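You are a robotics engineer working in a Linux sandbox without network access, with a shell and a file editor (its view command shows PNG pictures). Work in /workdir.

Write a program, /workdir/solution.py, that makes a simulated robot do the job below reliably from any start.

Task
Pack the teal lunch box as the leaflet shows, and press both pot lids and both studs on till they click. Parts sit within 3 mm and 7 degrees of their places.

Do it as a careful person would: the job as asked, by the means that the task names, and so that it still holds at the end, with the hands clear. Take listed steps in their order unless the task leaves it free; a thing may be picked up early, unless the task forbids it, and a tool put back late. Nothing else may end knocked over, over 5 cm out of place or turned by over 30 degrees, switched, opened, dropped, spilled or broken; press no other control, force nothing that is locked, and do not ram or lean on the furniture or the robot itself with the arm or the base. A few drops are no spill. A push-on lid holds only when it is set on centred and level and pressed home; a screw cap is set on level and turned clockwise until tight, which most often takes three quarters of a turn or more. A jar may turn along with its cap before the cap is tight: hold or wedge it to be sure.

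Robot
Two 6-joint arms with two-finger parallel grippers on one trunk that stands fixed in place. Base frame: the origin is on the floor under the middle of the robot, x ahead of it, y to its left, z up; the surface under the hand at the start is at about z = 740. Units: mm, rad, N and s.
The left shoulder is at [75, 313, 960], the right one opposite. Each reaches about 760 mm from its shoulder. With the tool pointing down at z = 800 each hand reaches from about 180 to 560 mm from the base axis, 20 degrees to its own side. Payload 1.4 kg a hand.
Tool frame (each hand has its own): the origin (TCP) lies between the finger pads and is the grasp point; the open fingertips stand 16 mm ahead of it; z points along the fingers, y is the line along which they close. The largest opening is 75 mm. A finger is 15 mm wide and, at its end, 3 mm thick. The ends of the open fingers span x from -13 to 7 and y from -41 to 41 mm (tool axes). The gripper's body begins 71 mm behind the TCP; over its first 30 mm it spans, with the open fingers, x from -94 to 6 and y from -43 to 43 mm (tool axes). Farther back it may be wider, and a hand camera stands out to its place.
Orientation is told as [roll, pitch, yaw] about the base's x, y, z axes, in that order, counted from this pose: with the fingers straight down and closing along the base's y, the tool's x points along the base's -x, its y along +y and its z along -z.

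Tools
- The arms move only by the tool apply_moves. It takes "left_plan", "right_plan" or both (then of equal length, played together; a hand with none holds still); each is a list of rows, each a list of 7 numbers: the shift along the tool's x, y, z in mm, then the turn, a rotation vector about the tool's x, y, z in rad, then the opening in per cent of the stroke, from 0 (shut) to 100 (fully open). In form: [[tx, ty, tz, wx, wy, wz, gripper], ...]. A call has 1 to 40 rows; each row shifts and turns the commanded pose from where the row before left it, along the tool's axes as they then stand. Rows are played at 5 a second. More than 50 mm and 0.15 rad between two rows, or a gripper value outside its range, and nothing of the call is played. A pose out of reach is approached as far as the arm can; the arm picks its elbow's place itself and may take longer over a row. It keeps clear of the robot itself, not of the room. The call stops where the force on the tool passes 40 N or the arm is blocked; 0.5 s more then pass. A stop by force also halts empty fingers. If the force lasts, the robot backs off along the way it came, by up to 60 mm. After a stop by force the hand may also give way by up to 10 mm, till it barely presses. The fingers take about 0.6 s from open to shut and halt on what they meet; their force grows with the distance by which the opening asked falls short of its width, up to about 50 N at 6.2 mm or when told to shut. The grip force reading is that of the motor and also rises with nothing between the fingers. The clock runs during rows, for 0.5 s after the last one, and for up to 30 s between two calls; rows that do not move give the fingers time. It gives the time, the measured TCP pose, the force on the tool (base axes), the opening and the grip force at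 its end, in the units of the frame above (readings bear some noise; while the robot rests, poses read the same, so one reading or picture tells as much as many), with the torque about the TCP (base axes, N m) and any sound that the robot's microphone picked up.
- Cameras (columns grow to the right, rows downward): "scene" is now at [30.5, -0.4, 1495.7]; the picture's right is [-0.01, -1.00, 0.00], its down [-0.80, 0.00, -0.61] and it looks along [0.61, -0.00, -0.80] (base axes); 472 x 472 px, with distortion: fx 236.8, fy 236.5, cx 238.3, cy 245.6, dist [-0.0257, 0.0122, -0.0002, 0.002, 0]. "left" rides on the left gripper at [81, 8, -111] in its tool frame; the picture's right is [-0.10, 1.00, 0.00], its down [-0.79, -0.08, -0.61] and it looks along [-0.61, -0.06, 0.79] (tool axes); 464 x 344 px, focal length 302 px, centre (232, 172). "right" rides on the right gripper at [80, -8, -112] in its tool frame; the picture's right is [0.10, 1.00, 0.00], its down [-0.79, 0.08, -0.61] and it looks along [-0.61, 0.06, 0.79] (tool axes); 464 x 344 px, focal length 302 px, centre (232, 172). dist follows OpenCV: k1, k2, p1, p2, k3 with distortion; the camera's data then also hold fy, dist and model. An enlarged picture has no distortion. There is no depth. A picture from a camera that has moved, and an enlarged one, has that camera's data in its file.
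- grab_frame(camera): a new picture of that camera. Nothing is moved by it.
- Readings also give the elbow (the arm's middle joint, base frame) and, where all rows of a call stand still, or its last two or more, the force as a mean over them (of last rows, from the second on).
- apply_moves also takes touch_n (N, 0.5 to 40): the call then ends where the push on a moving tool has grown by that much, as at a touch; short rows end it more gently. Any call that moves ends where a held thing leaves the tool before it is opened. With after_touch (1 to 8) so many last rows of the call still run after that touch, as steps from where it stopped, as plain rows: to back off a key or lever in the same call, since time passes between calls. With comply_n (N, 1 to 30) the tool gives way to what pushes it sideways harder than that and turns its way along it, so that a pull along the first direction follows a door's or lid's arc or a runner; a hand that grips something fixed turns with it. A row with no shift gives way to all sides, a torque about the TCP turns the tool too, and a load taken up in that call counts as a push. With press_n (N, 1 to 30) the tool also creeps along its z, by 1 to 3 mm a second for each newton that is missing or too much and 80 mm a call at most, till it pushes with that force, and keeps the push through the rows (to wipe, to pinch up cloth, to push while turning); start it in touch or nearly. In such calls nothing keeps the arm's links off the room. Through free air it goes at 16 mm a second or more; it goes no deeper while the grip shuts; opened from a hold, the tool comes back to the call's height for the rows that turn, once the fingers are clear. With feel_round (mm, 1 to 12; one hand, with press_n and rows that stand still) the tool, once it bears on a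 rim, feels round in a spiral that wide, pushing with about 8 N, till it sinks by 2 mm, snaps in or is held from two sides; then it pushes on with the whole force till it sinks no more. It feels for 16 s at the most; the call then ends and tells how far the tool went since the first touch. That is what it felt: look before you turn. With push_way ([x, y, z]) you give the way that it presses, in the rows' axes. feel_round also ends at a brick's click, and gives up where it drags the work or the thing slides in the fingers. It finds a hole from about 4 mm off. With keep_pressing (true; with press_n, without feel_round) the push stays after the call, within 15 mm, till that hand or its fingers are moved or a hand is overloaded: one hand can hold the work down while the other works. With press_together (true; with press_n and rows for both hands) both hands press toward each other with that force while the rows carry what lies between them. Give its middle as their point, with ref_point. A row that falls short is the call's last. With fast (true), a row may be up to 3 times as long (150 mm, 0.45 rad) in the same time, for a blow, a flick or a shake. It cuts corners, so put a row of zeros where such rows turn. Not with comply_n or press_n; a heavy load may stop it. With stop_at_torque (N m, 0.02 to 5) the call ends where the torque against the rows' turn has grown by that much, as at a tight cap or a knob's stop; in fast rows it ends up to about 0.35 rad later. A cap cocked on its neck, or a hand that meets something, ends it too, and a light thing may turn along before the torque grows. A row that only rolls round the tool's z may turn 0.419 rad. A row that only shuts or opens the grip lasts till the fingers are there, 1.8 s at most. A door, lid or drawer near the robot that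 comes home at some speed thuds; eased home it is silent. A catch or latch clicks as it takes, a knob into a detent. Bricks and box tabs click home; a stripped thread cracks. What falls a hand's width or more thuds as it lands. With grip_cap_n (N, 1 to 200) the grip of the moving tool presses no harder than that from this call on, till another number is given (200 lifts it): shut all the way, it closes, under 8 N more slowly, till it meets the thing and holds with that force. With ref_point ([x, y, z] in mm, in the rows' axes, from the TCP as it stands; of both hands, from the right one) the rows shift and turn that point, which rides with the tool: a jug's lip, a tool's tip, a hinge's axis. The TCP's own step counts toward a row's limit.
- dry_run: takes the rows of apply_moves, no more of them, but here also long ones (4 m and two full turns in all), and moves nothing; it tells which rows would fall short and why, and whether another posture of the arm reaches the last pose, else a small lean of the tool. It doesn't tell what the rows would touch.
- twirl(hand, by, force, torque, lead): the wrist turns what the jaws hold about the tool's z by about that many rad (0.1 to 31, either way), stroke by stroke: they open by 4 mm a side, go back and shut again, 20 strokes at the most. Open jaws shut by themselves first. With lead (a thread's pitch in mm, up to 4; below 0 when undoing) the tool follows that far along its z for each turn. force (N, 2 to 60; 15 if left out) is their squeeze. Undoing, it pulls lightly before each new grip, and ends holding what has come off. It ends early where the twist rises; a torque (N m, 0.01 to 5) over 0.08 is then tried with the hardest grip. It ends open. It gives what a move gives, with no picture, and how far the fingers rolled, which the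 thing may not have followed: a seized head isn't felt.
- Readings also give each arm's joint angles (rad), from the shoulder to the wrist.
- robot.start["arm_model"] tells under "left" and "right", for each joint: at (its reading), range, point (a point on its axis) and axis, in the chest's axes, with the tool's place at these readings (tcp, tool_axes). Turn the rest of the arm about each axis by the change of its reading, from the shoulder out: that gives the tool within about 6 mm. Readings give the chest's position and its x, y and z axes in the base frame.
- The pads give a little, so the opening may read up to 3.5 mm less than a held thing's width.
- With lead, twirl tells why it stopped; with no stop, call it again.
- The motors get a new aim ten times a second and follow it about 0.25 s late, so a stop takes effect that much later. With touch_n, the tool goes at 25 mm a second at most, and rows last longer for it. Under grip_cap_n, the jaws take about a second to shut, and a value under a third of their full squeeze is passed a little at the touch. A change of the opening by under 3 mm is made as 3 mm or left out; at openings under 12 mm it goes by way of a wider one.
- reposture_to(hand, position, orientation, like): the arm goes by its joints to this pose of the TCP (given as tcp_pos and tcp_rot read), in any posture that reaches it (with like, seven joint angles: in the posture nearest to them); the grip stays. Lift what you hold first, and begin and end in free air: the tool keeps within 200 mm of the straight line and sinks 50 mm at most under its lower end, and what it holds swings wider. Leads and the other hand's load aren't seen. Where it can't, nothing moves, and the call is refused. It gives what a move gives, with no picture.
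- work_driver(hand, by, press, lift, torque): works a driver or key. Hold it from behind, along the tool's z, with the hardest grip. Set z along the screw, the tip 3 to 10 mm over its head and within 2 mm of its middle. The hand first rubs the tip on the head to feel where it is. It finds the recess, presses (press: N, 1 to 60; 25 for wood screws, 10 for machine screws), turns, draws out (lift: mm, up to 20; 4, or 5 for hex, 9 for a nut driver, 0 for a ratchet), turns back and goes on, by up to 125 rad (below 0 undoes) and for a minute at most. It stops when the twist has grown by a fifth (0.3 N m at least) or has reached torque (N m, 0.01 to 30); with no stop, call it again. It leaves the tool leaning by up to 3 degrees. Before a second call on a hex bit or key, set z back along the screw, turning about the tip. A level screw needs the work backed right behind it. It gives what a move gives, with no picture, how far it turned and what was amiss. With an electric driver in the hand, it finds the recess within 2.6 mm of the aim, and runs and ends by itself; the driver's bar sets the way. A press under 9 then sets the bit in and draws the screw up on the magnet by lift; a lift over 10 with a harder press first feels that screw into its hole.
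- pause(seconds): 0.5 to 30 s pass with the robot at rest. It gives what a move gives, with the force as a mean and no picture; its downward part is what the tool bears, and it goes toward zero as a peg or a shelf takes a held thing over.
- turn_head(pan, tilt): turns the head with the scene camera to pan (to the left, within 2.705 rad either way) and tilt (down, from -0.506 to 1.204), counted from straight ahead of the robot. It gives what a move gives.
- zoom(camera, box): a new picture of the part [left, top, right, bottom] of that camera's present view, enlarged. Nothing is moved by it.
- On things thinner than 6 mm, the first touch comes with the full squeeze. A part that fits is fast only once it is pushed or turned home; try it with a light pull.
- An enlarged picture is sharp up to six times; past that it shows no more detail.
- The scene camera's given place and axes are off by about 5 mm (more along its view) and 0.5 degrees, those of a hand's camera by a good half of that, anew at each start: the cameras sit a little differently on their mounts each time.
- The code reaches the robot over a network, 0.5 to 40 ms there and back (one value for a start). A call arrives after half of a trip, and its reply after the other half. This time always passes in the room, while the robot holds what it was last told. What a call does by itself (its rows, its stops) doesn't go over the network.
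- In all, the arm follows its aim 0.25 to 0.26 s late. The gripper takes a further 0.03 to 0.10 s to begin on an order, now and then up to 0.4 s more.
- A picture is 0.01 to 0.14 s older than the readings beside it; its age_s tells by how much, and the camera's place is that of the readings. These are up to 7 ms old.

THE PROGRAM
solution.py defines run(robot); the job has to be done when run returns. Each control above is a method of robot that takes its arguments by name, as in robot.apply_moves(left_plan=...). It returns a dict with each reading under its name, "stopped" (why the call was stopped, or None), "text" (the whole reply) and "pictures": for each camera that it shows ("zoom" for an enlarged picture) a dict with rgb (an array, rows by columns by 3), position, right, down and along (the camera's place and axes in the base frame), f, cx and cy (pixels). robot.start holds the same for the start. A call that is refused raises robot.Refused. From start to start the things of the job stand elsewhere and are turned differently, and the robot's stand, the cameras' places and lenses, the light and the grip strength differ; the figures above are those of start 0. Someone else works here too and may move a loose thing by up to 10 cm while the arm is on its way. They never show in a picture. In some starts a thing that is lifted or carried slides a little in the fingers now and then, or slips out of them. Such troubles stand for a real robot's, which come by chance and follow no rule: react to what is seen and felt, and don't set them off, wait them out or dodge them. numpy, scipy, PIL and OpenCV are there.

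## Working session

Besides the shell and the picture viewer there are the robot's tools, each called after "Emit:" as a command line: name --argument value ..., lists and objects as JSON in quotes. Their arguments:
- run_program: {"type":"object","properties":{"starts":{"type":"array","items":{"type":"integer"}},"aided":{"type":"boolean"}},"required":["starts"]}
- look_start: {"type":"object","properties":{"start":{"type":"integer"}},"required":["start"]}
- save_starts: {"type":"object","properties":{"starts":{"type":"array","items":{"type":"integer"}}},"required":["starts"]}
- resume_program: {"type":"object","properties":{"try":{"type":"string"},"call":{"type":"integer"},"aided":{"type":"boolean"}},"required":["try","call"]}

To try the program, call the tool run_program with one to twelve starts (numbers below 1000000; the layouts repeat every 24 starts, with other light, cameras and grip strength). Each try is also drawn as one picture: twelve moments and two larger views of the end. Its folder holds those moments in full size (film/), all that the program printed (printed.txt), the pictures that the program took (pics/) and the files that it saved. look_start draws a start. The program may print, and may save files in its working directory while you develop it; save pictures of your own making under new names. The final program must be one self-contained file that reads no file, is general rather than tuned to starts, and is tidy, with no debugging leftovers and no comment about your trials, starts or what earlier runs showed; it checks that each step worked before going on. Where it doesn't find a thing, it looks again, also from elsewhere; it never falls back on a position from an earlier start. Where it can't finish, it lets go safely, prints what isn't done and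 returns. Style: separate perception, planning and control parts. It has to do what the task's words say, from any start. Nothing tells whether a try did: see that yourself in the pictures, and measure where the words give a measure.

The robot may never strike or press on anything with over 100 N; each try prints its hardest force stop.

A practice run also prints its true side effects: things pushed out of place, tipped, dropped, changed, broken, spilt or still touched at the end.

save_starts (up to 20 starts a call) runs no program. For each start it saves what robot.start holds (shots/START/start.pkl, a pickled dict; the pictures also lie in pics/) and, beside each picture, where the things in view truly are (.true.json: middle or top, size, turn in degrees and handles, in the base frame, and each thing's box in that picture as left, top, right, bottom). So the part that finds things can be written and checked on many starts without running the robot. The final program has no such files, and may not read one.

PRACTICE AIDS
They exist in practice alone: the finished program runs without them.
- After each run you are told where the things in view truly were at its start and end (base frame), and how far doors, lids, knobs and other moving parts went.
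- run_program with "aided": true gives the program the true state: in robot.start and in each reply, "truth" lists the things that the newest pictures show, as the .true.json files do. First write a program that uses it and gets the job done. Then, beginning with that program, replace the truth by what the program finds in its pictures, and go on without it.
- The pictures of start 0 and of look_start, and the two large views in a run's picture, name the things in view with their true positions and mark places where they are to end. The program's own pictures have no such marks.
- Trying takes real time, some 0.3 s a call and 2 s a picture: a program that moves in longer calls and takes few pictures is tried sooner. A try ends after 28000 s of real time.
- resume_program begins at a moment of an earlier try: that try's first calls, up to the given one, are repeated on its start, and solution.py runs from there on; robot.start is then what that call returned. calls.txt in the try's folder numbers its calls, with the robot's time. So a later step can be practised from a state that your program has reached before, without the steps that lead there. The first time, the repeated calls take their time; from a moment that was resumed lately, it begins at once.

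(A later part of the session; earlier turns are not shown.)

```bash
cd /workdir; cat src/e_world.py
```

```text
# ----------------------------------------------------------------------------------------------
# Perception: where the things and the cameras are
# ----------------------------------------------------------------------------------------------

def spread_of(shifts, turns):
    """A covariance of nudges from deviations in mm and degrees, each one number or three."""
    return np.diag(np.r_[np.ones(3) * shifts, np.ones(3) * np.radians(turns)] ** 2)


def lever(arm):
    """How a nudge about one point moves a pose that lies at arm from it."""
    A = np.eye(6)
    A[:3, 3:] = np.cross(arm, np.eye(3))
    return A


def slant(T):
    """By how many degrees a pose is off having one of its axes upright."""
    return np.degrees(np.arccos(min(np.abs(T[2, :3]).max(), 1.0)))


def levelled(T):
    """T turned the least so that one of its axes is upright."""
    axis = T[:3, np.abs(T[2, :3]).argmax()]
    return pose(turn_onto(axis * np.sign(axis[2]), EZ) @ T[:3, :3], T[:3, 3])


LYING_FLAT = spread_of((5, 5, 0.05), (0.03, 0.03, 8))  # the box and the boards tell where the table's top is
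LET_GO = spread_of((1.5, 1.5, 0.4), (0.6, 0.6, 2.5))
LYING_LEVEL = spread_of((5, 5, 0.3), (0.3, 0.3, 8))
LYING_ANYHOW = spread_of((5, 5, 3), 10)
LEANING = spread_of((5, 5, 1), (2.5, 2.5, 8))
OFFERED = spread_of(4, 2)
SEATED = spread_of((2, 2, 0.4), (3, 3, 2))
NEARLY_SEATED = spread_of((3, 3, 0.7), 3)
PERCHED = spread_of(6, 12)
JOGGED = spread_of((1, 1, 0.005), (0.003, 0.003, 0.7))  # what may happen to a thing between two looks


class Mount:
    """What is known of the errors in a camera's given place: their mean and their covariance."""

    def __init__(self, spread, state=np.zeros(6)):
        self.state, self.spread = self.untaught = state, spread
        self.given = np.eye(4)

    def forget(self):
        self.state, self.spread = self.untaught

    def camera(self, state):
        return nudged(self.given, state)

    def jacobian(self, state):
        here = self.camera(state)
        return np.array([difference(self.camera(state + 1e-5 * e), here) / 1e-5 for e in np.eye(len(state))]).T


class ArmMount(Mount):
    """How an arm's true pose differs from its readings.

    The state has six numbers each for the joints' zeros, their give under load, the place of the arm's base,
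    and a remainder at the tool that changes from place to place.
    """

    REMAINDER = spread_of(0.8, 0.25)

    def __init__(self, hand, eye):
        zeros, give = np.array([0.02, 0.02, 0.03, 0.06, 0.06, 0.06]), np.array([1e-4, 0.001, 0.003, 0.01, 0.015, 1e-4])
        super().__init__(block_diag(np.diag(zeros ** 2), np.diag(give ** 2), spread_of(10, 0.4), self.REMAINDER),
                         np.r_[0, 0.01, -0.03, 0, 0, 0, 0, 0, 0.008, 0.013, 0.048, np.zeros(13)])
        self.kinematics, self.eye, self.q = Kinematics(hand), eye, np.zeros(6)  # eye: the camera's pose on the tool
        self.eye_spread = spread_of(3.0, 0.3)

    def errors(self, state, q):
        return state[:6] + state[6:12] * self.kinematics.torques(q)

    def frame(self, state):
        return nudged(pose(p=self.kinematics.base), state[12:18]) @ pose(p=-self.kinematics.base)

    def tool(self, q, state=None):
        """The tool's true pose when the joints read q."""
        state = self.state if state is None else state
        return nudged(self.frame(state) @ self.kinematics.chain(q + self.errors(state, q))[0], state[18:])

    def joints(self, T):
        """What the joints read when the tool is truly at T."""
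        q = self.kinematics.joints(inverse(self.frame(self.state)) @ nudged(T, -self.state[18:]))
        return q - self.errors(self.state, q - self.errors(self.state, q))

    def reading(self, T):
        """The pose that the robot reports when the tool is truly at T, or as near to it as the joints allow."""
        return self.kinematics.chain(self.joints(T).clip(Kinematics.LOW + 0.02, Kinematics.HIGH - 0.02))[0]

    def ease(self, poses):
        q = self.kinematics.joints(inverse(self.frame(self.state)) @ poses)
        return np.minimum(self.kinematics.ease(q - self.errors(self.state, HOME)), self.kinematics.ease(q) + 0.4)

    def camera(self, state):
        return self.tool(self.q, state) @ self.eye

    def jacobian(self, state):
        T, points, axes = self.kinematics.chain(self.q + self.errors(state, self.q))
        eye = apply(T, self.eye[:3, 3])
        joints = np.c_[np.cross(axes, eye - points), axes].T
        return np.hstack([joints, joints * self.kinematics.torques(self.q),
                          lever(eye - self.kinematics.base), lever(eye - T[:3, 3])])

    def arrive(self, q):
        """Take a new posture; the farther it is from the last, the less of the remainder holds."""
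        distance, angle = gap(self.tool(q), self.tool(self.q))
        kept = np.exp(-(distance / 150) ** 2 - (angle / 30) ** 2 - 0.005)
        fade = np.r_[np.ones(18), np.full(6, kept)]
        self.q, self.state, self.spread = q, self.state * fade, self.spread * np.outer(fade, fade)
        self.spread[18:, 18:] += (1 - kept ** 2) * self.REMAINDER


@dataclass(eq=False)
class Thing:
    kind: Kind
    pose: np.ndarray = None  # None while its place is not known
    spread: np.ndarray = None  # of its pose; while it is held, of its grip about the pads
    packed: np.ndarray = None  # its pose in the box, once it counts as a part of that
    grip: np.ndarray = None  # its pose in the tool, while it is held
    width: float = 0.0  # between the fingers
    handled: bool = False
    clicked: bool = False  # heard to snap home
    spot: np.ndarray = None  # on the table, where it was lost

    def __str__(self):
        return self.kind.name

    @property
    def rests(self):
        return self.kind.rests if self.kind.topples or self.handled else self.kind.rests[:1]

    @property
    def may_tip(self):
        """Whether it may be carried or put down otherwise than upright."""
        return self.kind.topples or self.pose[2, 2] < 0.5

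    def lose(self, near):
        self.spot, self.pose, self.grip = np.r_[near[:2, 3], TABLE + 15], None, None


class Guess(NamedTuple):
    pose: np.ndarray
    spread: np.ndarray
    credit: float = 0.0  # how much worse it may fit than a pose that nothing speaks for
    holder: Thing = None  # what it would sit in


class Terrain:
    """The height of convex pieces over the table, on three maps with ever wider margins."""

    MARGINS, CORNER, SHAPE = (0, 3, 8), np.float32([-60, -850]), (1000, 1700)
    TILTS = np.radians([(a, b, 0) for a in range(-30, 31, 3) for b in range(-30, 31, 3)])

    def __init__(self, pieces=()):
        self.maps = np.full((len(self.MARGINS), *self.SHAPE), TABLE, np.float32)
        for corners in sorted(pieces, key=lambda piece: piece[:, 2].max()):
            hull, top = cv2.convexHull(np.int32((corners[:, :2] - self.CORNER)[:, ::-1] * 8)), corners[:, 2].max()
            for heights, margin in zip(self.maps, self.MARGINS):
                cv2.fillConvexPoly(heights, hull, float(top), shift=3)
                cv2.polylines(heights, [hull], True, float(top), max(2 * margin - 1, 1), shift=3)

    def clearance(self, points, maps=(-1,)):
        """How far each set of points is above each of those maps."""
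        rows, columns = (np.clip(np.int32(points[..., k] - self.CORNER[k] + 0.5), 0, self.SHAPE[k] - 1) for k in (0, 1))
        cells = rows * self.SHAPE[1] + columns
        return [(points[..., 2] - self.maps[k].take(cells)).min(axis=-1) for k in maps]

    def leaning(self, kind, T):
        """The pose in which a thing rests if it hangs over an edge there; T as it is, where there is none."""
        turns = Rotation.from_rotvec(self.TILTS).as_matrix() @ T[:3, :3]
        clearance, = self.clearance(np.float32(T[:3, 3] + kind.skin @ turns.transpose(0, 2, 1)), (0,))
        best = (clearance + 9 * np.linalg.norm(self.TILTS, axis=1)).argmax()
        return pose(turns[best], T[:3, 3] - clearance[best] * EZ)

    def perches(self, kind, T, eye):
        """The poses on the line of sight in which a thing just rests on what is under it, the nearest to T first."""
        points, steps = apply(T, kind.skin), np.arange(-130.0, 110)[:, None] * unit(T[:3, 3] - eye)
        points[:, :2] -= 3 * unit(points[:, :2] - T[:2, 3])  # it may stand close by a wall
        above = self.clearance(np.float32(points + steps[:, None]), (0,))[0] > 0
        return [shift(*step) @ T for step in sorted(steps[1:][above[:-1] & ~above[1:]], key=np.linalg.norm)] or [T]


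@dataclass(eq=False)
class Sighting:
    thing: Thing
    fit: Fit
    camera: np.ndarray  # the camera's pose that the fit took for granted


def reconcile(mount, sightings):
    """The mount's state and spread, and the pose and spread of each sighted thing, that agree best."""
    state, stiffness = mount.state, np.linalg.inv(mount.spread)
    priors = [s.thing.spread + JOGGED for s in sightings]
    for last in (False, False, True):
        camera, J = mount.camera(state), mount.jacobian(state)
        normal, slope, terms = stiffness.copy(), stiffness @ (state - mount.state), []
        for s, prior in zip(sightings, priors):
            seen = camera @ inverse(s.camera) @ s.fit.pose
            ray = seen[:3, 3] - camera[:3, 3]
            slack = prior + spread_of(0.15, 0.15) + np.outer(*[np.r_[0.003 * ray, 0, 0, 0]] * 2)
            gain = np.linalg.inv(np.eye(6) + s.fit.information @ slack)
            B, W = lever(ray) @ J, gain @ s.fit.information
            force = W @ difference(seen, s.thing.pose) + gain @ s.fit.pull
            normal, slope = normal + B.T @ W @ B, slope + B.T @ force
            terms.append((B, W, force, slack))
        spread = np.linalg.inv(normal)
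        step = -spread @ slope
        state, places = state + step, []
        for k, (B, W, force, slack) in enumerate(terms):
            prior, force = priors[k], force + W @ B @ step
            carried = prior @ W @ B
            places.append((nudged(sightings[k].thing.pose, prior @ force),
                           prior - prior @ W @ prior + carried @ spread @ carried.T))
            if force @ slack @ force > 30 and not last:  # too far off to be an error of measurement: it has moved
                priors[k] = prior + LYING_FLAT
    return state, spread, places


class World:
    """All things of the job, and the means to find them in a picture and to follow them."""

    COUNTS = ((BOX, 1), (FOOD_BOARD, 1), (LID_BOARD, 1), (CLEAR_LID, 1), (ICE_PACK, 1), (DIVIDER, 3),
              (RED_POT, 1), (YELLOW_POT, 1), (RED_LID, 1), (YELLOW_LID, 1), (FLAPJACK, 1), (CUCUMBER, 1),
              (SANDWICH, 2), (CHEESE, 1), (STUD, 2))

    def __init__(self):
        self.things = [Thing(kind) for kind, count in self.COUNTS for _ in range(count)]
        self.box, self.boards, self.fixtures = self.things[0], self.things[1:3], self.things[:3]

    def loose(self, kind=None):
        """The things, or those of a kind, that are neither packed nor held."""
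        return [thing for thing in self.things
                if thing.packed is None and thing.grip is None and kind in (None, thing.kind)]

    def known(self, but=None):
        return [thing for thing in self.loose() if thing.pose is not None and thing is not but]

    def lost(self):
        return [thing for thing in self.loose() if thing.pose is None]

    def forget(self):
        for thing in self.things:
            thing.pose = None

    def pack(self, thing):
        """From now on the thing is seen and avoided as a part of the box."""
        thing.packed = inverse(self.box.pose) @ thing.pose
        self.assemble()

    def unpack(self, thing):
        thing.pose, thing.spread, thing.packed = self.box.pose @ thing.packed, LET_GO, None
        self.assemble()

    def assemble(self):
        self.box.kind = BOX.joined([(thing.kind, thing.packed) for thing in self.things if thing.packed is not None])

    def solids(self, but=None):
        return [item for thing in self.known(but) for item in placed_solids(thing.kind, thing.pose)]

    def terrain(self, but=None, more=()):
        return Terrain([*(apply(T, solid.corners) for T, solid, _ in self.solids(but)), *more])

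    @property
    def middle(self):
        """The point of the table that lies midway between the boards, as far as that is known."""
        places = [thing.pose[:2, 3] + offset for thing, offset in zip(self.fixtures, ((25, 0), (0, -315), (0, 315)))
                  if thing.pose is not None]
        return np.r_[np.median(places, axis=0) if places else (510, 50), 0]

    def ground(self, point, margin=0.0):
        """The height of the table, the board or the box's floor at a point."""
        for thing, height in ((self.box, FLOOR), *((board, BOARD) for board in self.boards)):
            if thing.pose is not None:
                if (np.abs(apply(inverse(thing.pose), point)[:2]) < np.array(thing.kind.size[:2]) / 2 + margin).all():
                    return TABLE + height
        return TABLE

    def follow(self, view, mount, things):
        """Refine the things' places and the camera's from a picture. Gives the fit of each thing."""
        sightings, fits, state, spread = [], {}, mount.state, mount.spread
        for thing in things:
            view.pose = mount.camera(state)
            A = lever(thing.pose[:3, 3] - view.eye) @ mount.jacobian(state)
            doubt = thing.spread + 4 * JOGGED + A @ spread @ A.T
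            tries = int(np.clip(np.sqrt(np.trace(doubt[:3, :3])) - 3, 2, 40))
            others = self.solids(but=thing)
            fit = best_fit(view, thing.kind, thing.pose, doubt, others, tries)
            if fit.count > 50 and fit.quality < 0.6 and thing not in self.boards:
                pushed = best_fit(view, thing.kind, thing.pose, doubt + LYING_FLAT, others, 6)
                if pushed.sound and pushed.support > fit.support + 0.12 * fit.count:
                    fit, thing.spread = pushed, thing.spread + LYING_FLAT
            fits[thing] = fit
            if fit.sound:
                sightings.append(Sighting(thing, fit, view.pose))
                state, spread, places = reconcile(mount, sightings)
        if sightings:
            mount.state, mount.spread = state, spread
            for sighting, place in zip(sightings, places):
                sighting.thing.pose, sighting.thing.spread = place
        view.pose = mount.camera(state)
        return fits

    def on_table(self, points, margin=0.0):
        half = 680 if self.box.pose is None else 600
        return (np.abs(points[..., 0] - 440) < 310 + margin) & (np.abs(points[..., 1] - self.middle[1]) < half + margin)

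    def overlaps(self, kind, T, but=()):
        """Whether a thing in that pose would be well inside another."""
        middle = kind.corners.mean(axis=0)
        core = apply(T, middle + np.vstack([share * (kind.corners - middle) for share in (0, 0.4, 0.75)]))
        return any(solid.distance(apply(inverse(other.pose), core)).min() < -1.0
                   for other in self.known() if other not in but for solid, _ in other.kind.solids)

    def free_seats(self, kind):
        """Guesses for a thing in the places that are made for it."""
        found = [Guess(board.pose @ seat, SEATED, 0.25, board) for board in self.boards if board.pose is not None
                 for meant, seat in board.kind.seats if meant is kind]
        packed = [thing.packed for thing in self.things if thing.packed is not None and thing.kind is kind]
        return found + [Guess(self.box.pose @ seat.place, NEARLY_SEATED, -0.1, self.box) for seat in LEAFLET
                        if seat.kind is kind and self.box.pose is not None
                        and all(gap(T, seat.place)[0] > 15 for T in packed)]


class Search:
    """Looks all over one picture for lost things."""

    TUMBLES = [pose(R) for R in Rotation.random(200, random_state=0).as_matrix()]

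    def __init__(self, world, view, doubt=np.zeros((6, 6)), hints=()):
        self.world, self.view, self.doubt, self.hints = world, view, doubt, list(hints)
        size = view.rgb.shape[1::-1]
        spots = view.at_level(np.mgrid[3:size[0]:6, 3:size[1]:6].T, TABLE + 15)
        hidden = (first_met(view, view.screens, spots.reshape(-1, 3))[1] < 1).reshape(spots.shape[:2])
        self.region, self.hidden = (cv2.resize(np.float32(mask), size) > 0.5
                                    for mask in (world.on_table(spots, 40), hidden))
        self.rgb = cv2.GaussianBlur(view.rgb, (0, 0), 0.7)

    def find(self, things):
        """Give places to those of the things that are lost and show; the clearest are settled first."""
        plain = {}
        for needed, tries in ((0.8, 0), (0.58, 4), (0.5, 4)):
            offers, further = {}, {}
            while lost := {thing.kind: thing for thing in reversed(things) if thing.pose is None}:
                for kind, thing in lost.items():
                    if kind not in plain:
                        plain[kind] = self.hints + self.world.free_seats(kind) + self.plain_guesses(thing)
                    if kind not in further:
                        thorough = needed < (0.55 if thing.spot is None else 0.8)
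                        further[kind] = self.further_guesses(thing) if thorough else []
                    if kind not in offers:
                        offers[kind] = self.seek(thing, plain[kind] + further[kind], tries)
                thing = lost[max(offers, key=lambda kind: offers[kind][0])]
                if offers[thing.kind][0] < needed:
                    break
                _, thing.pose, thing.spread = offers[thing.kind]
                if thing.kind.topples or thing.spot is not None:
                    thing.pose = right_way_round(self.view, thing.kind, thing.pose, self.world.solids(but=thing))
                offers = {kind: offer for kind, offer in offers.items()
                          if gap(offer[1], thing.pose)[0] > kind.radius + thing.kind.radius}

    def matches(self, thing, colours):
        """The best matches of a resting thing with the blobs of those colours, as (score, pose, patch)."""
        world, hidden, fixed = self.world, self.hidden, thing in self.world.fixtures
        for other in world.things:
            T = other.pose if other.packed is None else None if world.box.pose is None else world.box.pose @ other.packed
            if T is not None and other.grip is None and (fixed or other not in world.fixtures):
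                hidden = hidden | (silhouette(self.view, other.kind, T, hidden.shape) > 0)
        evidence = np.float32(np.where(hidden, 0.4, self.region * likeness(self.rgb, colours)))
        patches = [Patch(self.view, thing.kind, evidence, *blob) for blob in blobs_of(self.view, thing.kind, evidence)]
        ground = (lambda _: TABLE) if fixed else world.ground
        found = [(score, T, patch) for patch in patches
                 for score, T in patch.resting(thing.rests, ground) if world.on_table(T[:3, 3])]
        return sorted(found, key=lambda match: -match[0])[:4 + 6 * len(world.loose(thing.kind))]

    def plain_guesses(self, thing):
        """Guesses for the thing lying level, or with one side on the edge of a board."""
        found, world = [], self.world
        boards = Terrain(apply(board.pose, LID_BOARD.corners) for board in world.boards if board.pose is not None)
        for _, T, _ in self.matches(thing, thing.kind.colours):
            credit = thing.kind.odds(T)
            low, high = (world.ground(T[:3, 3], way * thing.kind.radius) for way in (-1, 1))
            if thing in world.fixtures or low == high:
                found.append(Guess(T, LYING_LEVEL, credit))
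                continue
            ray = T[:3, 3] - self.view.eye
            below, midway, above = (shift(*ray * (thing.kind.standing(T, level) - T)[2, 3] / ray[2]) @ T
                                    for level in (low, (low + high) / 2, high))
            leaning = boards.leaning(thing.kind, midway)
            found += [Guess(above, LYING_LEVEL, credit)] if world.ground(above[:3, 3], 4) == high else []
            found += [Guess(below, LYING_LEVEL, credit)] if world.ground(below[:3, 3]) == low else []
            found += [Guess(leaning, LEANING, credit - 0.03)] if slant(leaning) > 2 else []
        return found

    def further_guesses(self, thing):
        """Guesses by the colour of the thing's main piece alone, and for it lying anyhow on other things."""
        matches = self.matches(thing, thing.kind.outlines[0][1])
        found = [Guess(T, LYING_LEVEL, thing.kind.odds(T)) for _, T, _ in matches]
        if thing.kind.topples or thing.handled:
            matches = sorted(matches + self.matches(thing, thing.kind.colours), key=lambda match: -match[0])
            patches, terrain = list(dict.fromkeys(patch for *_, patch in matches))[:4], self.world.terrain()
            tumbled = [match for patch in patches for match in patch.best(self.TUMBLES, self.world.ground, 3)]
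            for _, T, *_ in matches[:5] + sorted(tumbled, key=lambda match: -match[0])[:6]:
                found += [Guess(perch, PERCHED, min(thing.kind.odds(T), -0.1) - 0.04)
                          for perch in terrain.perches(thing.kind, T, self.view.eye)[:3]]
        return found

    def seek(self, thing, guesses, tries):
        """The best that comes of the guesses, as its score, pose and spread."""
        world, kind, best = self.world, thing.kind, (0.0, np.eye(4), None)
        others, terrain = world.solids(), None if thing in world.fixtures else world.terrain()
        doubt = self.doubt + spread_of((1.5 * tries, 1.5 * tries, 0), 0)

        def fitted(T, spread):
            """The fit from a guess, and its spread. A thing's apparent size tells little of its distance."""
            fit = best_fit(self.view, kind, T, spread + doubt, others, tries)
            if fit.quality > 0.3:
                spread_after = np.linalg.inv(np.linalg.inv(spread) + 0.05 * fit.information)
                if spread is PERCHED or spread is LYING_ANYHOW:
                    ray = np.r_[0.012 * (fit.pose[:3, 3] - self.view.eye), 0, 0, 0]
                    step = difference(terrain.perches(kind, fit.pose, self.view.eye)[0], fit.pose)
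                    fit.pose = nudged(fit.pose, step * (ray @ ray) / (ray @ ray + 9 + 0.1 * step @ step))
                    spread_after += np.outer(ray, ray)
                return fit, spread_after
            return fit, spread

        for guess, spread, credit, holder in guesses:
            if world.overlaps(kind, guess, [holder, *world.boards]):
                continue
            fit, after = fitted(guess, spread)
            score = fit.quality + credit * (fit.quality > 0.45)
            if terrain and spread is LYING_LEVEL and (0.15 if tries else 0.45) < fit.quality < 0.7:
                askew, askew_after = fitted(guess, LYING_ANYHOW)
                if askew.quality - 0.2 > max(fit.quality, score):
                    fit, after, spread = askew, askew_after, LYING_ANYHOW
                    score = fit.quality + min(credit, 0) - 0.04 - 0.005 * slant(fit.pose)
            but = [holder, *world.boards * (spread is not LYING_LEVEL)]
            if score > max(best[0], 0.3) and not world.overlaps(kind, fit.pose, but):
                best = score, fit.pose, after
            if best[0] > 0.92 and terrain:
                break
        return best


def table_tint(rgb):
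    """The colour of the table in a picture that shows much of it, or None."""
    pixels = np.float32(rgb[::4, ::4])
    hue, saturation, value = cv2.split(cv2.cvtColor(pixels / 255, cv2.COLOR_RGB2HSV))
    wooden = (hue > 15) & (hue < 46) & (saturation > 0.27) & (saturation < 0.68) & (value > 0.3)
    return np.median(pixels[wooden], axis=0) if wooden.mean() > 0.08 else None


def given_pose(picture):
    R = Rotation.from_matrix(np.array([picture["right"], picture["down"], picture["along"]]).T).as_matrix()
    return pose(R, picture["position"])


def stitch(tiles):
    """One picture from enlarged parts of a camera's view."""
    focal = tiles[0]["f"]
    low = np.min([-np.array([t["cx"], t["cy"]]) / t["f"] for t in tiles], axis=0) * focal
    high = np.max([(t["rgb"].shape[1::-1] - np.array([t["cx"], t["cy"]])) / t["f"] for t in tiles], axis=0) * focal
    size = tuple(np.int32(high - low))
    total = np.zeros((size[1], size[0], 4), np.float32)
    for tile in tiles:
        scale, (rows, columns) = focal / tile["f"], tile["rgb"].shape[:2]
        weight = np.outer(*(np.minimum(np.arange(n), np.arange(n)[::-1]).clip(0.01, 30) for n in (rows, columns)))
        layer = np.float32(np.dstack([tile["rgb"], np.ones((rows, columns))]) * weight[..., None])
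        M = np.c_[np.eye(2) * scale, (0.5 - np.array([tile["cx"], tile["cy"]])) * scale - low - 0.5]
        total += cv2.warpAffine(layer, M, size)
    return {**tiles[0], "rgb": total[..., :3] / (total[..., 3:] + 1e-9), "cx": -low[0], "cy": -low[1]}
```

```bash
cd /workdir; cat src/f_eyes.py src/h_arm.py
```

```text
# ----------------------------------------------------------------------------------------------
# Perception: taking pictures and learning from them
# ----------------------------------------------------------------------------------------------

PINCH = 9.0  # how far ahead of the TCP the pads bear
HELD = spread_of((1.5, 0.6, 1.5), (2, 1, 2))  # about the pads, in the tool's axes
TURNED = spread_of(0, (0, 3, 0))  # more, for what lay aslant or has met an edge
SLID = spread_of((4, 1, 4), (3, 10, 3))


class Eyes:
    def __init__(self, robot, world):
        self.robot, self.world = robot, world
        self.head = Mount(spread_of((0.01, 0.01, 8), (0.6, 0.6, 0.001)))  # its other errors merely shift the frame
        self.tints = {camera: [] for camera in ("scene", *HANDS)}
        self.overview, self.last = None, None  # the scene camera's plain view, and the newest near view
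        self.fits = {}  # of the things in that view
        self.missed = set()  # things that a hand's picture should have shown, since the last survey
        self.unclear = set()  # things that were missed though they had not moved

    def view(self, camera, picture, mount):
        """A picture with its colours balanced and its camera placed."""
        rgb, tints = picture["rgb"], self.tints[camera]
        tint = table_tint(rgb[:, rgb.shape[1] // 4:-rgb.shape[1] // 4] if camera == "scene" else rgb)
        tints += [] if tint is None else [tint]
        gain = TABLE_TINT / np.median(tints, axis=0) if tints else 1.0
        view = View(np.float32(rgb * gain), picture["f"], np.array([picture["cx"], picture["cy"]]),
                    mount.camera(mount.state))
        view.screen(robot_solids([PLATFORM]))
        return view

    def face_table(self):
        self.robot.turn_head(pan=0.0, tilt=1.0)
        picture = self.robot.grab_frame(camera="scene")["pictures"]["scene"]
        self.overview = View(picture["rgb"], picture["f"], np.array([picture["cx"], picture["cy"]]), given_pose(picture))

    def enlarged(self, points, times):
        """One picture of the scene camera, enlarged so many times, that takes in all the points."""
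        side = len(self.overview.rgb)
        pixels, size = self.overview.project(points)[0].clip(0, side), int(side / times)
        starts = []
        for low, high in zip(pixels.min(axis=0), pixels.max(axis=0)):
            count = max(int(np.ceil((high - low - 8) / (size - 8))), 1)
            firsts = np.linspace(low, high - size, count) if count > 1 else np.array([(low + high - size) / 2])
            starts.append([int(first) for first in firsts.clip(0, side - size)])
        picture = stitch([self.robot.zoom(camera="scene", box=[u, v, u + size, v + size])["pictures"]["zoom"]
                          for v in starts[1] for u in starts[0]])
        self.head.given = given_pose(picture)
        return self.view("scene", picture, self.head)

    def survey(self):
        """Check all places from above, and search for what is lost. The arms must be out of the way."""
        world, view = self.world, self.enlarged(block((140, 780), (-620, 720), (TABLE, TABLE + 50)), 3.75)
        if not world.known():
            for thing in world.fixtures:  # one by one, as the bare board's outline also fits the other
                Search(world, view, spread_of((0, 0, 10), 0.6)).find([thing])
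            for thing in world.known():
                thing.pose, thing.spread = thing.kind.standing(levelled(thing.pose), TABLE), LYING_FLAT
        for thing in world.known():
            thing.spread = thing.spread + 2 * JOGGED
        for thing, fit in world.follow(view, self.head, world.known()).items():
            if fit.count > 25 and fit.quality < 0.3:
                thing.lose(thing.pose)
        self.unclear |= self.missed & set(world.known())
        self.missed = set()
        Search(world, view).find(world.lost())

    def inspect(self, thing):
        """Look closely from above at a thing, or at the box if it is there. Gives the things that are borne out."""
        box = self.world.box
        subject = box if box.pose is not None and gap(box.pose, thing.pose)[0] < box.kind.radius + 10 else thing
        return self.learn(self.enlarged(apply(subject.pose, subject.kind.corners), 5.6), self.head)

    def look(self, arm, gauge=False, partner=None, grip=True):
        """Learn from a hand's picture, in which a partner's hand may show. Gives the things that it bears out."""
        mount = arm.mount
        picture = self.robot.grab_frame(camera=arm.hand)["pictures"][arm.hand]
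        mount.arrive(mount.kinematics.joints(given_pose(picture) @ inverse(arm.given_eye)))
        view = self.view(arm.hand, picture, mount)
        if gauge:
            self.gauge(view, mount)
        tool, seen = view.pose @ inverse(mount.eye), set()
        view.screen(robot_solids([PALM, *fingers(arm.gape)], tool))
        if partner is not None:
            view.screen(robot_solids([PALM, CAMERA, *fingers(partner.gape)], partner.pose))
        if arm.load is not None:
            seen |= {arm.load} if grip and self.follow_load(view, tool, arm.load, arm.width) else set()
            view.screen(placed_solids(arm.load.kind, tool @ arm.load.grip))
        return seen | self.learn(view, mount)

    def learn(self, view, mount):
        fits = self.world.follow(view, mount, self.in_sight(view))
        self.missed |= {thing for thing, fit in fits.items() if fit.count > 70 and fit.quality < 0.2} - self.unclear
        self.last, self.fits = view, fits
        seen = {thing for thing, fit in fits.items() if fit.sound}
        for thing in seen:
            if thing.spot is not None:  # it was lost once, and may have tumbled
                thing.pose = right_way_round(view, thing.kind, thing.pose, self.world.solids(but=thing))
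        return seen

    def reconsider(self, thing):
        """Tells whether the newest picture shows a thing resting on another side, where that is easily mistaken."""
        believed, spread = thing.pose, thing.spread
        if thing.kind not in (CHEESE, FLAPJACK, STUD):
            return False
        thing.pose = thing.spot = None
        Search(self.world, self.last, hints=[Guess(believed, spread + JOGGED, 0.03 + thing.kind.odds(believed))]).find([thing])
        if thing.pose is not None:
            distance, angle = gap(thing.kind.likest(thing.pose, believed), believed)
            if distance < 12 and angle > 45:
                return True
        thing.pose, thing.spread = believed, spread
        return False

    def in_sight(self, view):
        """The known things that are near and in a picture, the best landmarks first."""
        def nearness(thing):
            pixels, _ = view.project(view.in_front(apply(thing.pose, thing.kind.corners)))
            inside = (len(pixels) and (pixels.max(axis=0) > 20).all()
                      and (pixels.min(axis=0) < np.array(view.rgb.shape[1::-1]) - 20).all())
            return np.linalg.norm(thing.pose[:3, 3] - view.eye) - thing.kind.radius if inside else np.inf

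        near = sorted((thing for thing in self.world.known() if nearness(thing) < view.focal), key=nearness)[:9]
        return sorted(near, key=lambda thing: thing is not self.world.box)

    def gauge(self, view, mount):
        """Refine the camera's place on the tool from the outline of the open fingers."""
        alone = View(view.rgb, view.focal, view.centre, mount.eye)
        alone.screen(robot_solids([PALM, *fingers(STROKE, (7, 8, 10))]))
        fit = best_fit(alone, FINGERTIPS, np.eye(4), mount.eye_spread, [], 6)
        if fit.quality > 0.4:
            mount.eye = inverse(fit.pose) @ mount.eye
            mount.eye_spread = np.linalg.inv(np.linalg.inv(mount.eye_spread) + 0.1 * fit.information)
            view.pose = mount.camera(mount.state)

    def follow_load(self, view, tool, thing, opening):
        """Refine how a thing sits in the fingers. Tells whether it is seen there."""
        kind, expected, pinch = thing.kind, tool @ thing.grip, apply(tool, PINCH * EZ)
        if kind.soft:
            kind = kind.squashed(thing.grip[1, :3], np.clip((opening + 0.3) / thing.width, 0.7, 1))
        A = lever(expected[:3, 3] - pinch) @ block_diag(tool[:3, :3], tool[:3, :3])
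        down, others = np.r_[tool[:3, 1] * tool[2, 1] - EZ, 0, 0, 0], self.world.solids()  # the way it would slide
        spread, slack = A @ (thing.spread + 0.03 * HELD) @ A.T, A @ SLID @ A.T + 50 * np.outer(down, down)
        fit = best_fit(view, kind, expected, A @ (HELD + thing.spread) @ A.T / 1.5, others, 3)
        if fit.quality < 0.7:
            slid = best_fit(view, kind, nudged(expected, 5 * down), slack, others, 16)
            gripped = (np.abs(apply(inverse(slid.pose), pinch)) < np.array(kind.size) / 2 + 6).all()
            if gripped and slid.sound and slid.support > fit.support + 0.12 * fit.count:
                fit, spread = slid, spread + slack
        if fit.quality < 0.35:
            return False
        T, after, misfit = blended(expected, spread, fit)
        if misfit > 20:
            T, after, _ = blended(expected, spread + slack, fit)
        thing.grip, thing.spread = inverse(tool) @ T, np.linalg.solve(A, np.linalg.solve(A, after).T)
        return True


def blended(expected, spread, fit):
    """The pose and spread that agree best with a prior and a fit, and how far those disagree.

    The errors of an outline's points are not independent, and are larger where few of them are borne out.
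    """
    trust, stiffness = 0.003 + 0.05 * window(fit.quality, 0.85, 1, 0.45) ** 2, np.linalg.inv(spread)
    offset, after = difference(expected, fit.pose), np.linalg.inv(trust * fit.information + stiffness)
    step = after @ (trust * fit.pull + stiffness @ offset)
    return nudged(fit.pose, step), after, offset @ stiffness @ (offset - step)


# ----------------------------------------------------------------------------------------------
# Control: one arm
# ----------------------------------------------------------------------------------------------

class Trouble(Exception):
    """A step went otherwise than planned."""


class Arm:
    """Moves one tool to true poses."""

    STILL = np.zeros(6)

    def __init__(self, robot, hand):
        self.robot, self.hand, self.load, self.opening = robot, hand, None, STROKE
        self.clicked = self.dropped = False  # since the fingers were shut
        self.note(robot.start)
        self.aim, self.doubt = self.reading, 1.0  # the commanded pose, and its variance over that of the arm's lag
        self.given_eye = inverse(self.reading) @ given_pose(robot.start["pictures"][hand])
        self.mount = ArmMount(hand, self.given_eye)
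        side = 1 if hand == "left" else -1
        self.park = shift(190, 520 * side, 1020) @ spin(EZ, 35 * side) @ pose(DOWN)

    def note(self, reply):
        R = Rotation.from_euler("xyz", reply[self.hand + "_tcp_rot"]).as_matrix()
        self.reading, self.width = pose(R @ DOWN, reply[self.hand + "_tcp_pos"]), reply[self.hand + "_gripper_width"]
        self.force = reply[self.hand + "_ft_force"]
        self.clicked |= any(sound in str(reply.get("heard")) for sound in ("snap", "click"))
        self.dropped |= "left the tool" in str(reply.get("stopped"))

    @property
    def pose(self):
        return self.mount.tool(self.mount.kinematics.joints(self.reading))

    @property
    def gape(self):
        """How far the fingers are apart; the pads give a little on what they hold."""
        return self.width + (self.load is not None)

    def play(self, steps, free=False, **options):
        """Run steps of the tool at the present opening. In free air, the readings tell where the aim lies."""
        for first in range(0, len(steps), 40):
            rows = [[*map(float, step), float(100 * self.opening / STROKE)] for step in steps[first:first + 40]]
            try:
                reply = self.robot.apply_moves(**{self.hand + "_plan": rows}, **options)
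            except self.robot.Refused as refusal:
                raise Trouble(f"a move was refused: {refusal}") from refusal
            self.note(reply)
            for row in rows:
                self.aim = self.aim @ nudged(np.eye(4), np.array(row[:6]))
            if reply["stopped"] or gap(self.aim, self.reading)[0] > (15 if free else 70):
                self.aim, self.doubt = self.reading, 9.0
            elif free:
                gain = self.doubt / (self.doubt + 1)
                self.aim, self.doubt = between(self.aim, self.reading, gain), gain + 0.15
            if reply["stopped"] and not options:
                raise Trouble(f"the {self.hand} arm was stopped: {reply['stopped']}")
            if "out of reach" in reply["text"]:
                self.aim, self.doubt = self.reading, 9.0
                raise Trouble(f"the {self.hand} arm does not reach there")
        return reply

    def move(self, *stretches, stride=45.0, rest=0, free=True):
        """Pass through stretches of poses, each in even rows of at most stride mm."""
        path = [self.aim]
        for stretch in stretches:
            poses = path[-1:] + [self.mount.reading(T) for T in stretch]
            lengths = [max(gap(A, B)[0] / stride, gap(A, B)[1] / 7.5) + 1e-6 for A, B in itertools.pairwise(poses)]
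            run = np.r_[0, np.cumsum(lengths)]
            if run[-1] > 0.05 or stretch is stretches[-1]:
                marks = np.linspace(0, run[-1], 1 + int(np.ceil(run[-1])))[1:]
                for index in np.interp(marks, run, np.arange(len(poses))):
                    before = min(int(index), len(poses) - 2)
                    path.append(between(poses[before], poses[before + 1], index - before))
        steps = [difference(inverse(A) @ B, np.eye(4)) for A, B in itertools.pairwise(path)]
        return self.play(steps + [self.STILL] * rest, free)

    def lowest(self, T):
        """The points of the load, or else of the pads, that are lowest with the tool at T."""
        if self.load is None:
            return np.array([(x, y * self.gape, PINCH) for x in (-10, 10) for y in (-0.5, 0.5)])
        points = apply(self.load.grip, self.load.kind.corners)
        heights = apply(T, points)[:, 2]
        return points[heights < heights.min() + 4]

    def lag(self, T):
        """Where the lowest points are, from where T has them."""
        points = self.lowest(T)
        return apply(self.pose, points) - apply(T, points)

    def miss(self, T, height_counts=0.5):
        return np.linalg.norm(self.lag(T) * (1, 1, height_counts), axis=1).max()

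    def height(self, T):
        return self.lag(T)[:, 2].mean()

    def settle(self, T, tolerance, stride=25.0):
        """Go straight to a pose, and correct until the readings are within the tolerance."""
        for _ in range(4):
            if self.miss(T) < tolerance:
                break
            self.move([T], stride=stride)

    def hop(self, T, free=True):
        """Come down on a near pose from above: the joints stick on a short way, and after they have borne a push."""
        self.move([raised(T, 9)], [T], stride=8, free=free)

    def lower(self, T, level, entry):
        """Go down from a level over T, in short steps about the entry. Tells whether the load got well in."""
        while level > -1 and self.height(T) < level + (5.5 if self.force[2] > 3 else 9):
            step = min(11 if level < entry - 10 and self.height(T) < level + 3 else 4, level + 2)
            level -= step
            self.move([raised(T, level)], stride=step / 1.9, free=False)
        return self.height(T) < max(3.5, 0.37 * entry)

    def open(self, opening):
        """Open the fingers; where walls halt them, give way again, lest they stay wedged there."""
        self.opening = min(opening, STROKE)
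        self.play([self.STILL])
        if self.width < self.opening - 0.8:
            self.opening = min(self.opening - 3.1, self.width - 0.3)
            self.play([self.STILL])

    def shut(self, squeeze):
        self.opening, self.clicked, self.dropped = 0.0, False, False
        self.play([self.STILL], grip_cap_n=squeeze)
        self.play([self.STILL])

    def press(self, T):
        """Bear down below T, harder step by step, till something clicks; then ease off. Tells whether it clicked."""
        with contextlib.suppress(Trouble):  # a stop by force ends the push
            for depth in (*range(4, 24, 4), *range(26, 60, 6)):
                if not self.clicked and self.force[2] < 30:
                    self.move([raised(T, -depth)], stride=2 + depth // 24, free=False)
        self.move([raised(T, max(self.height(T), 0) + 0.5)], stride=8, free=False)
        return self.clicked
```

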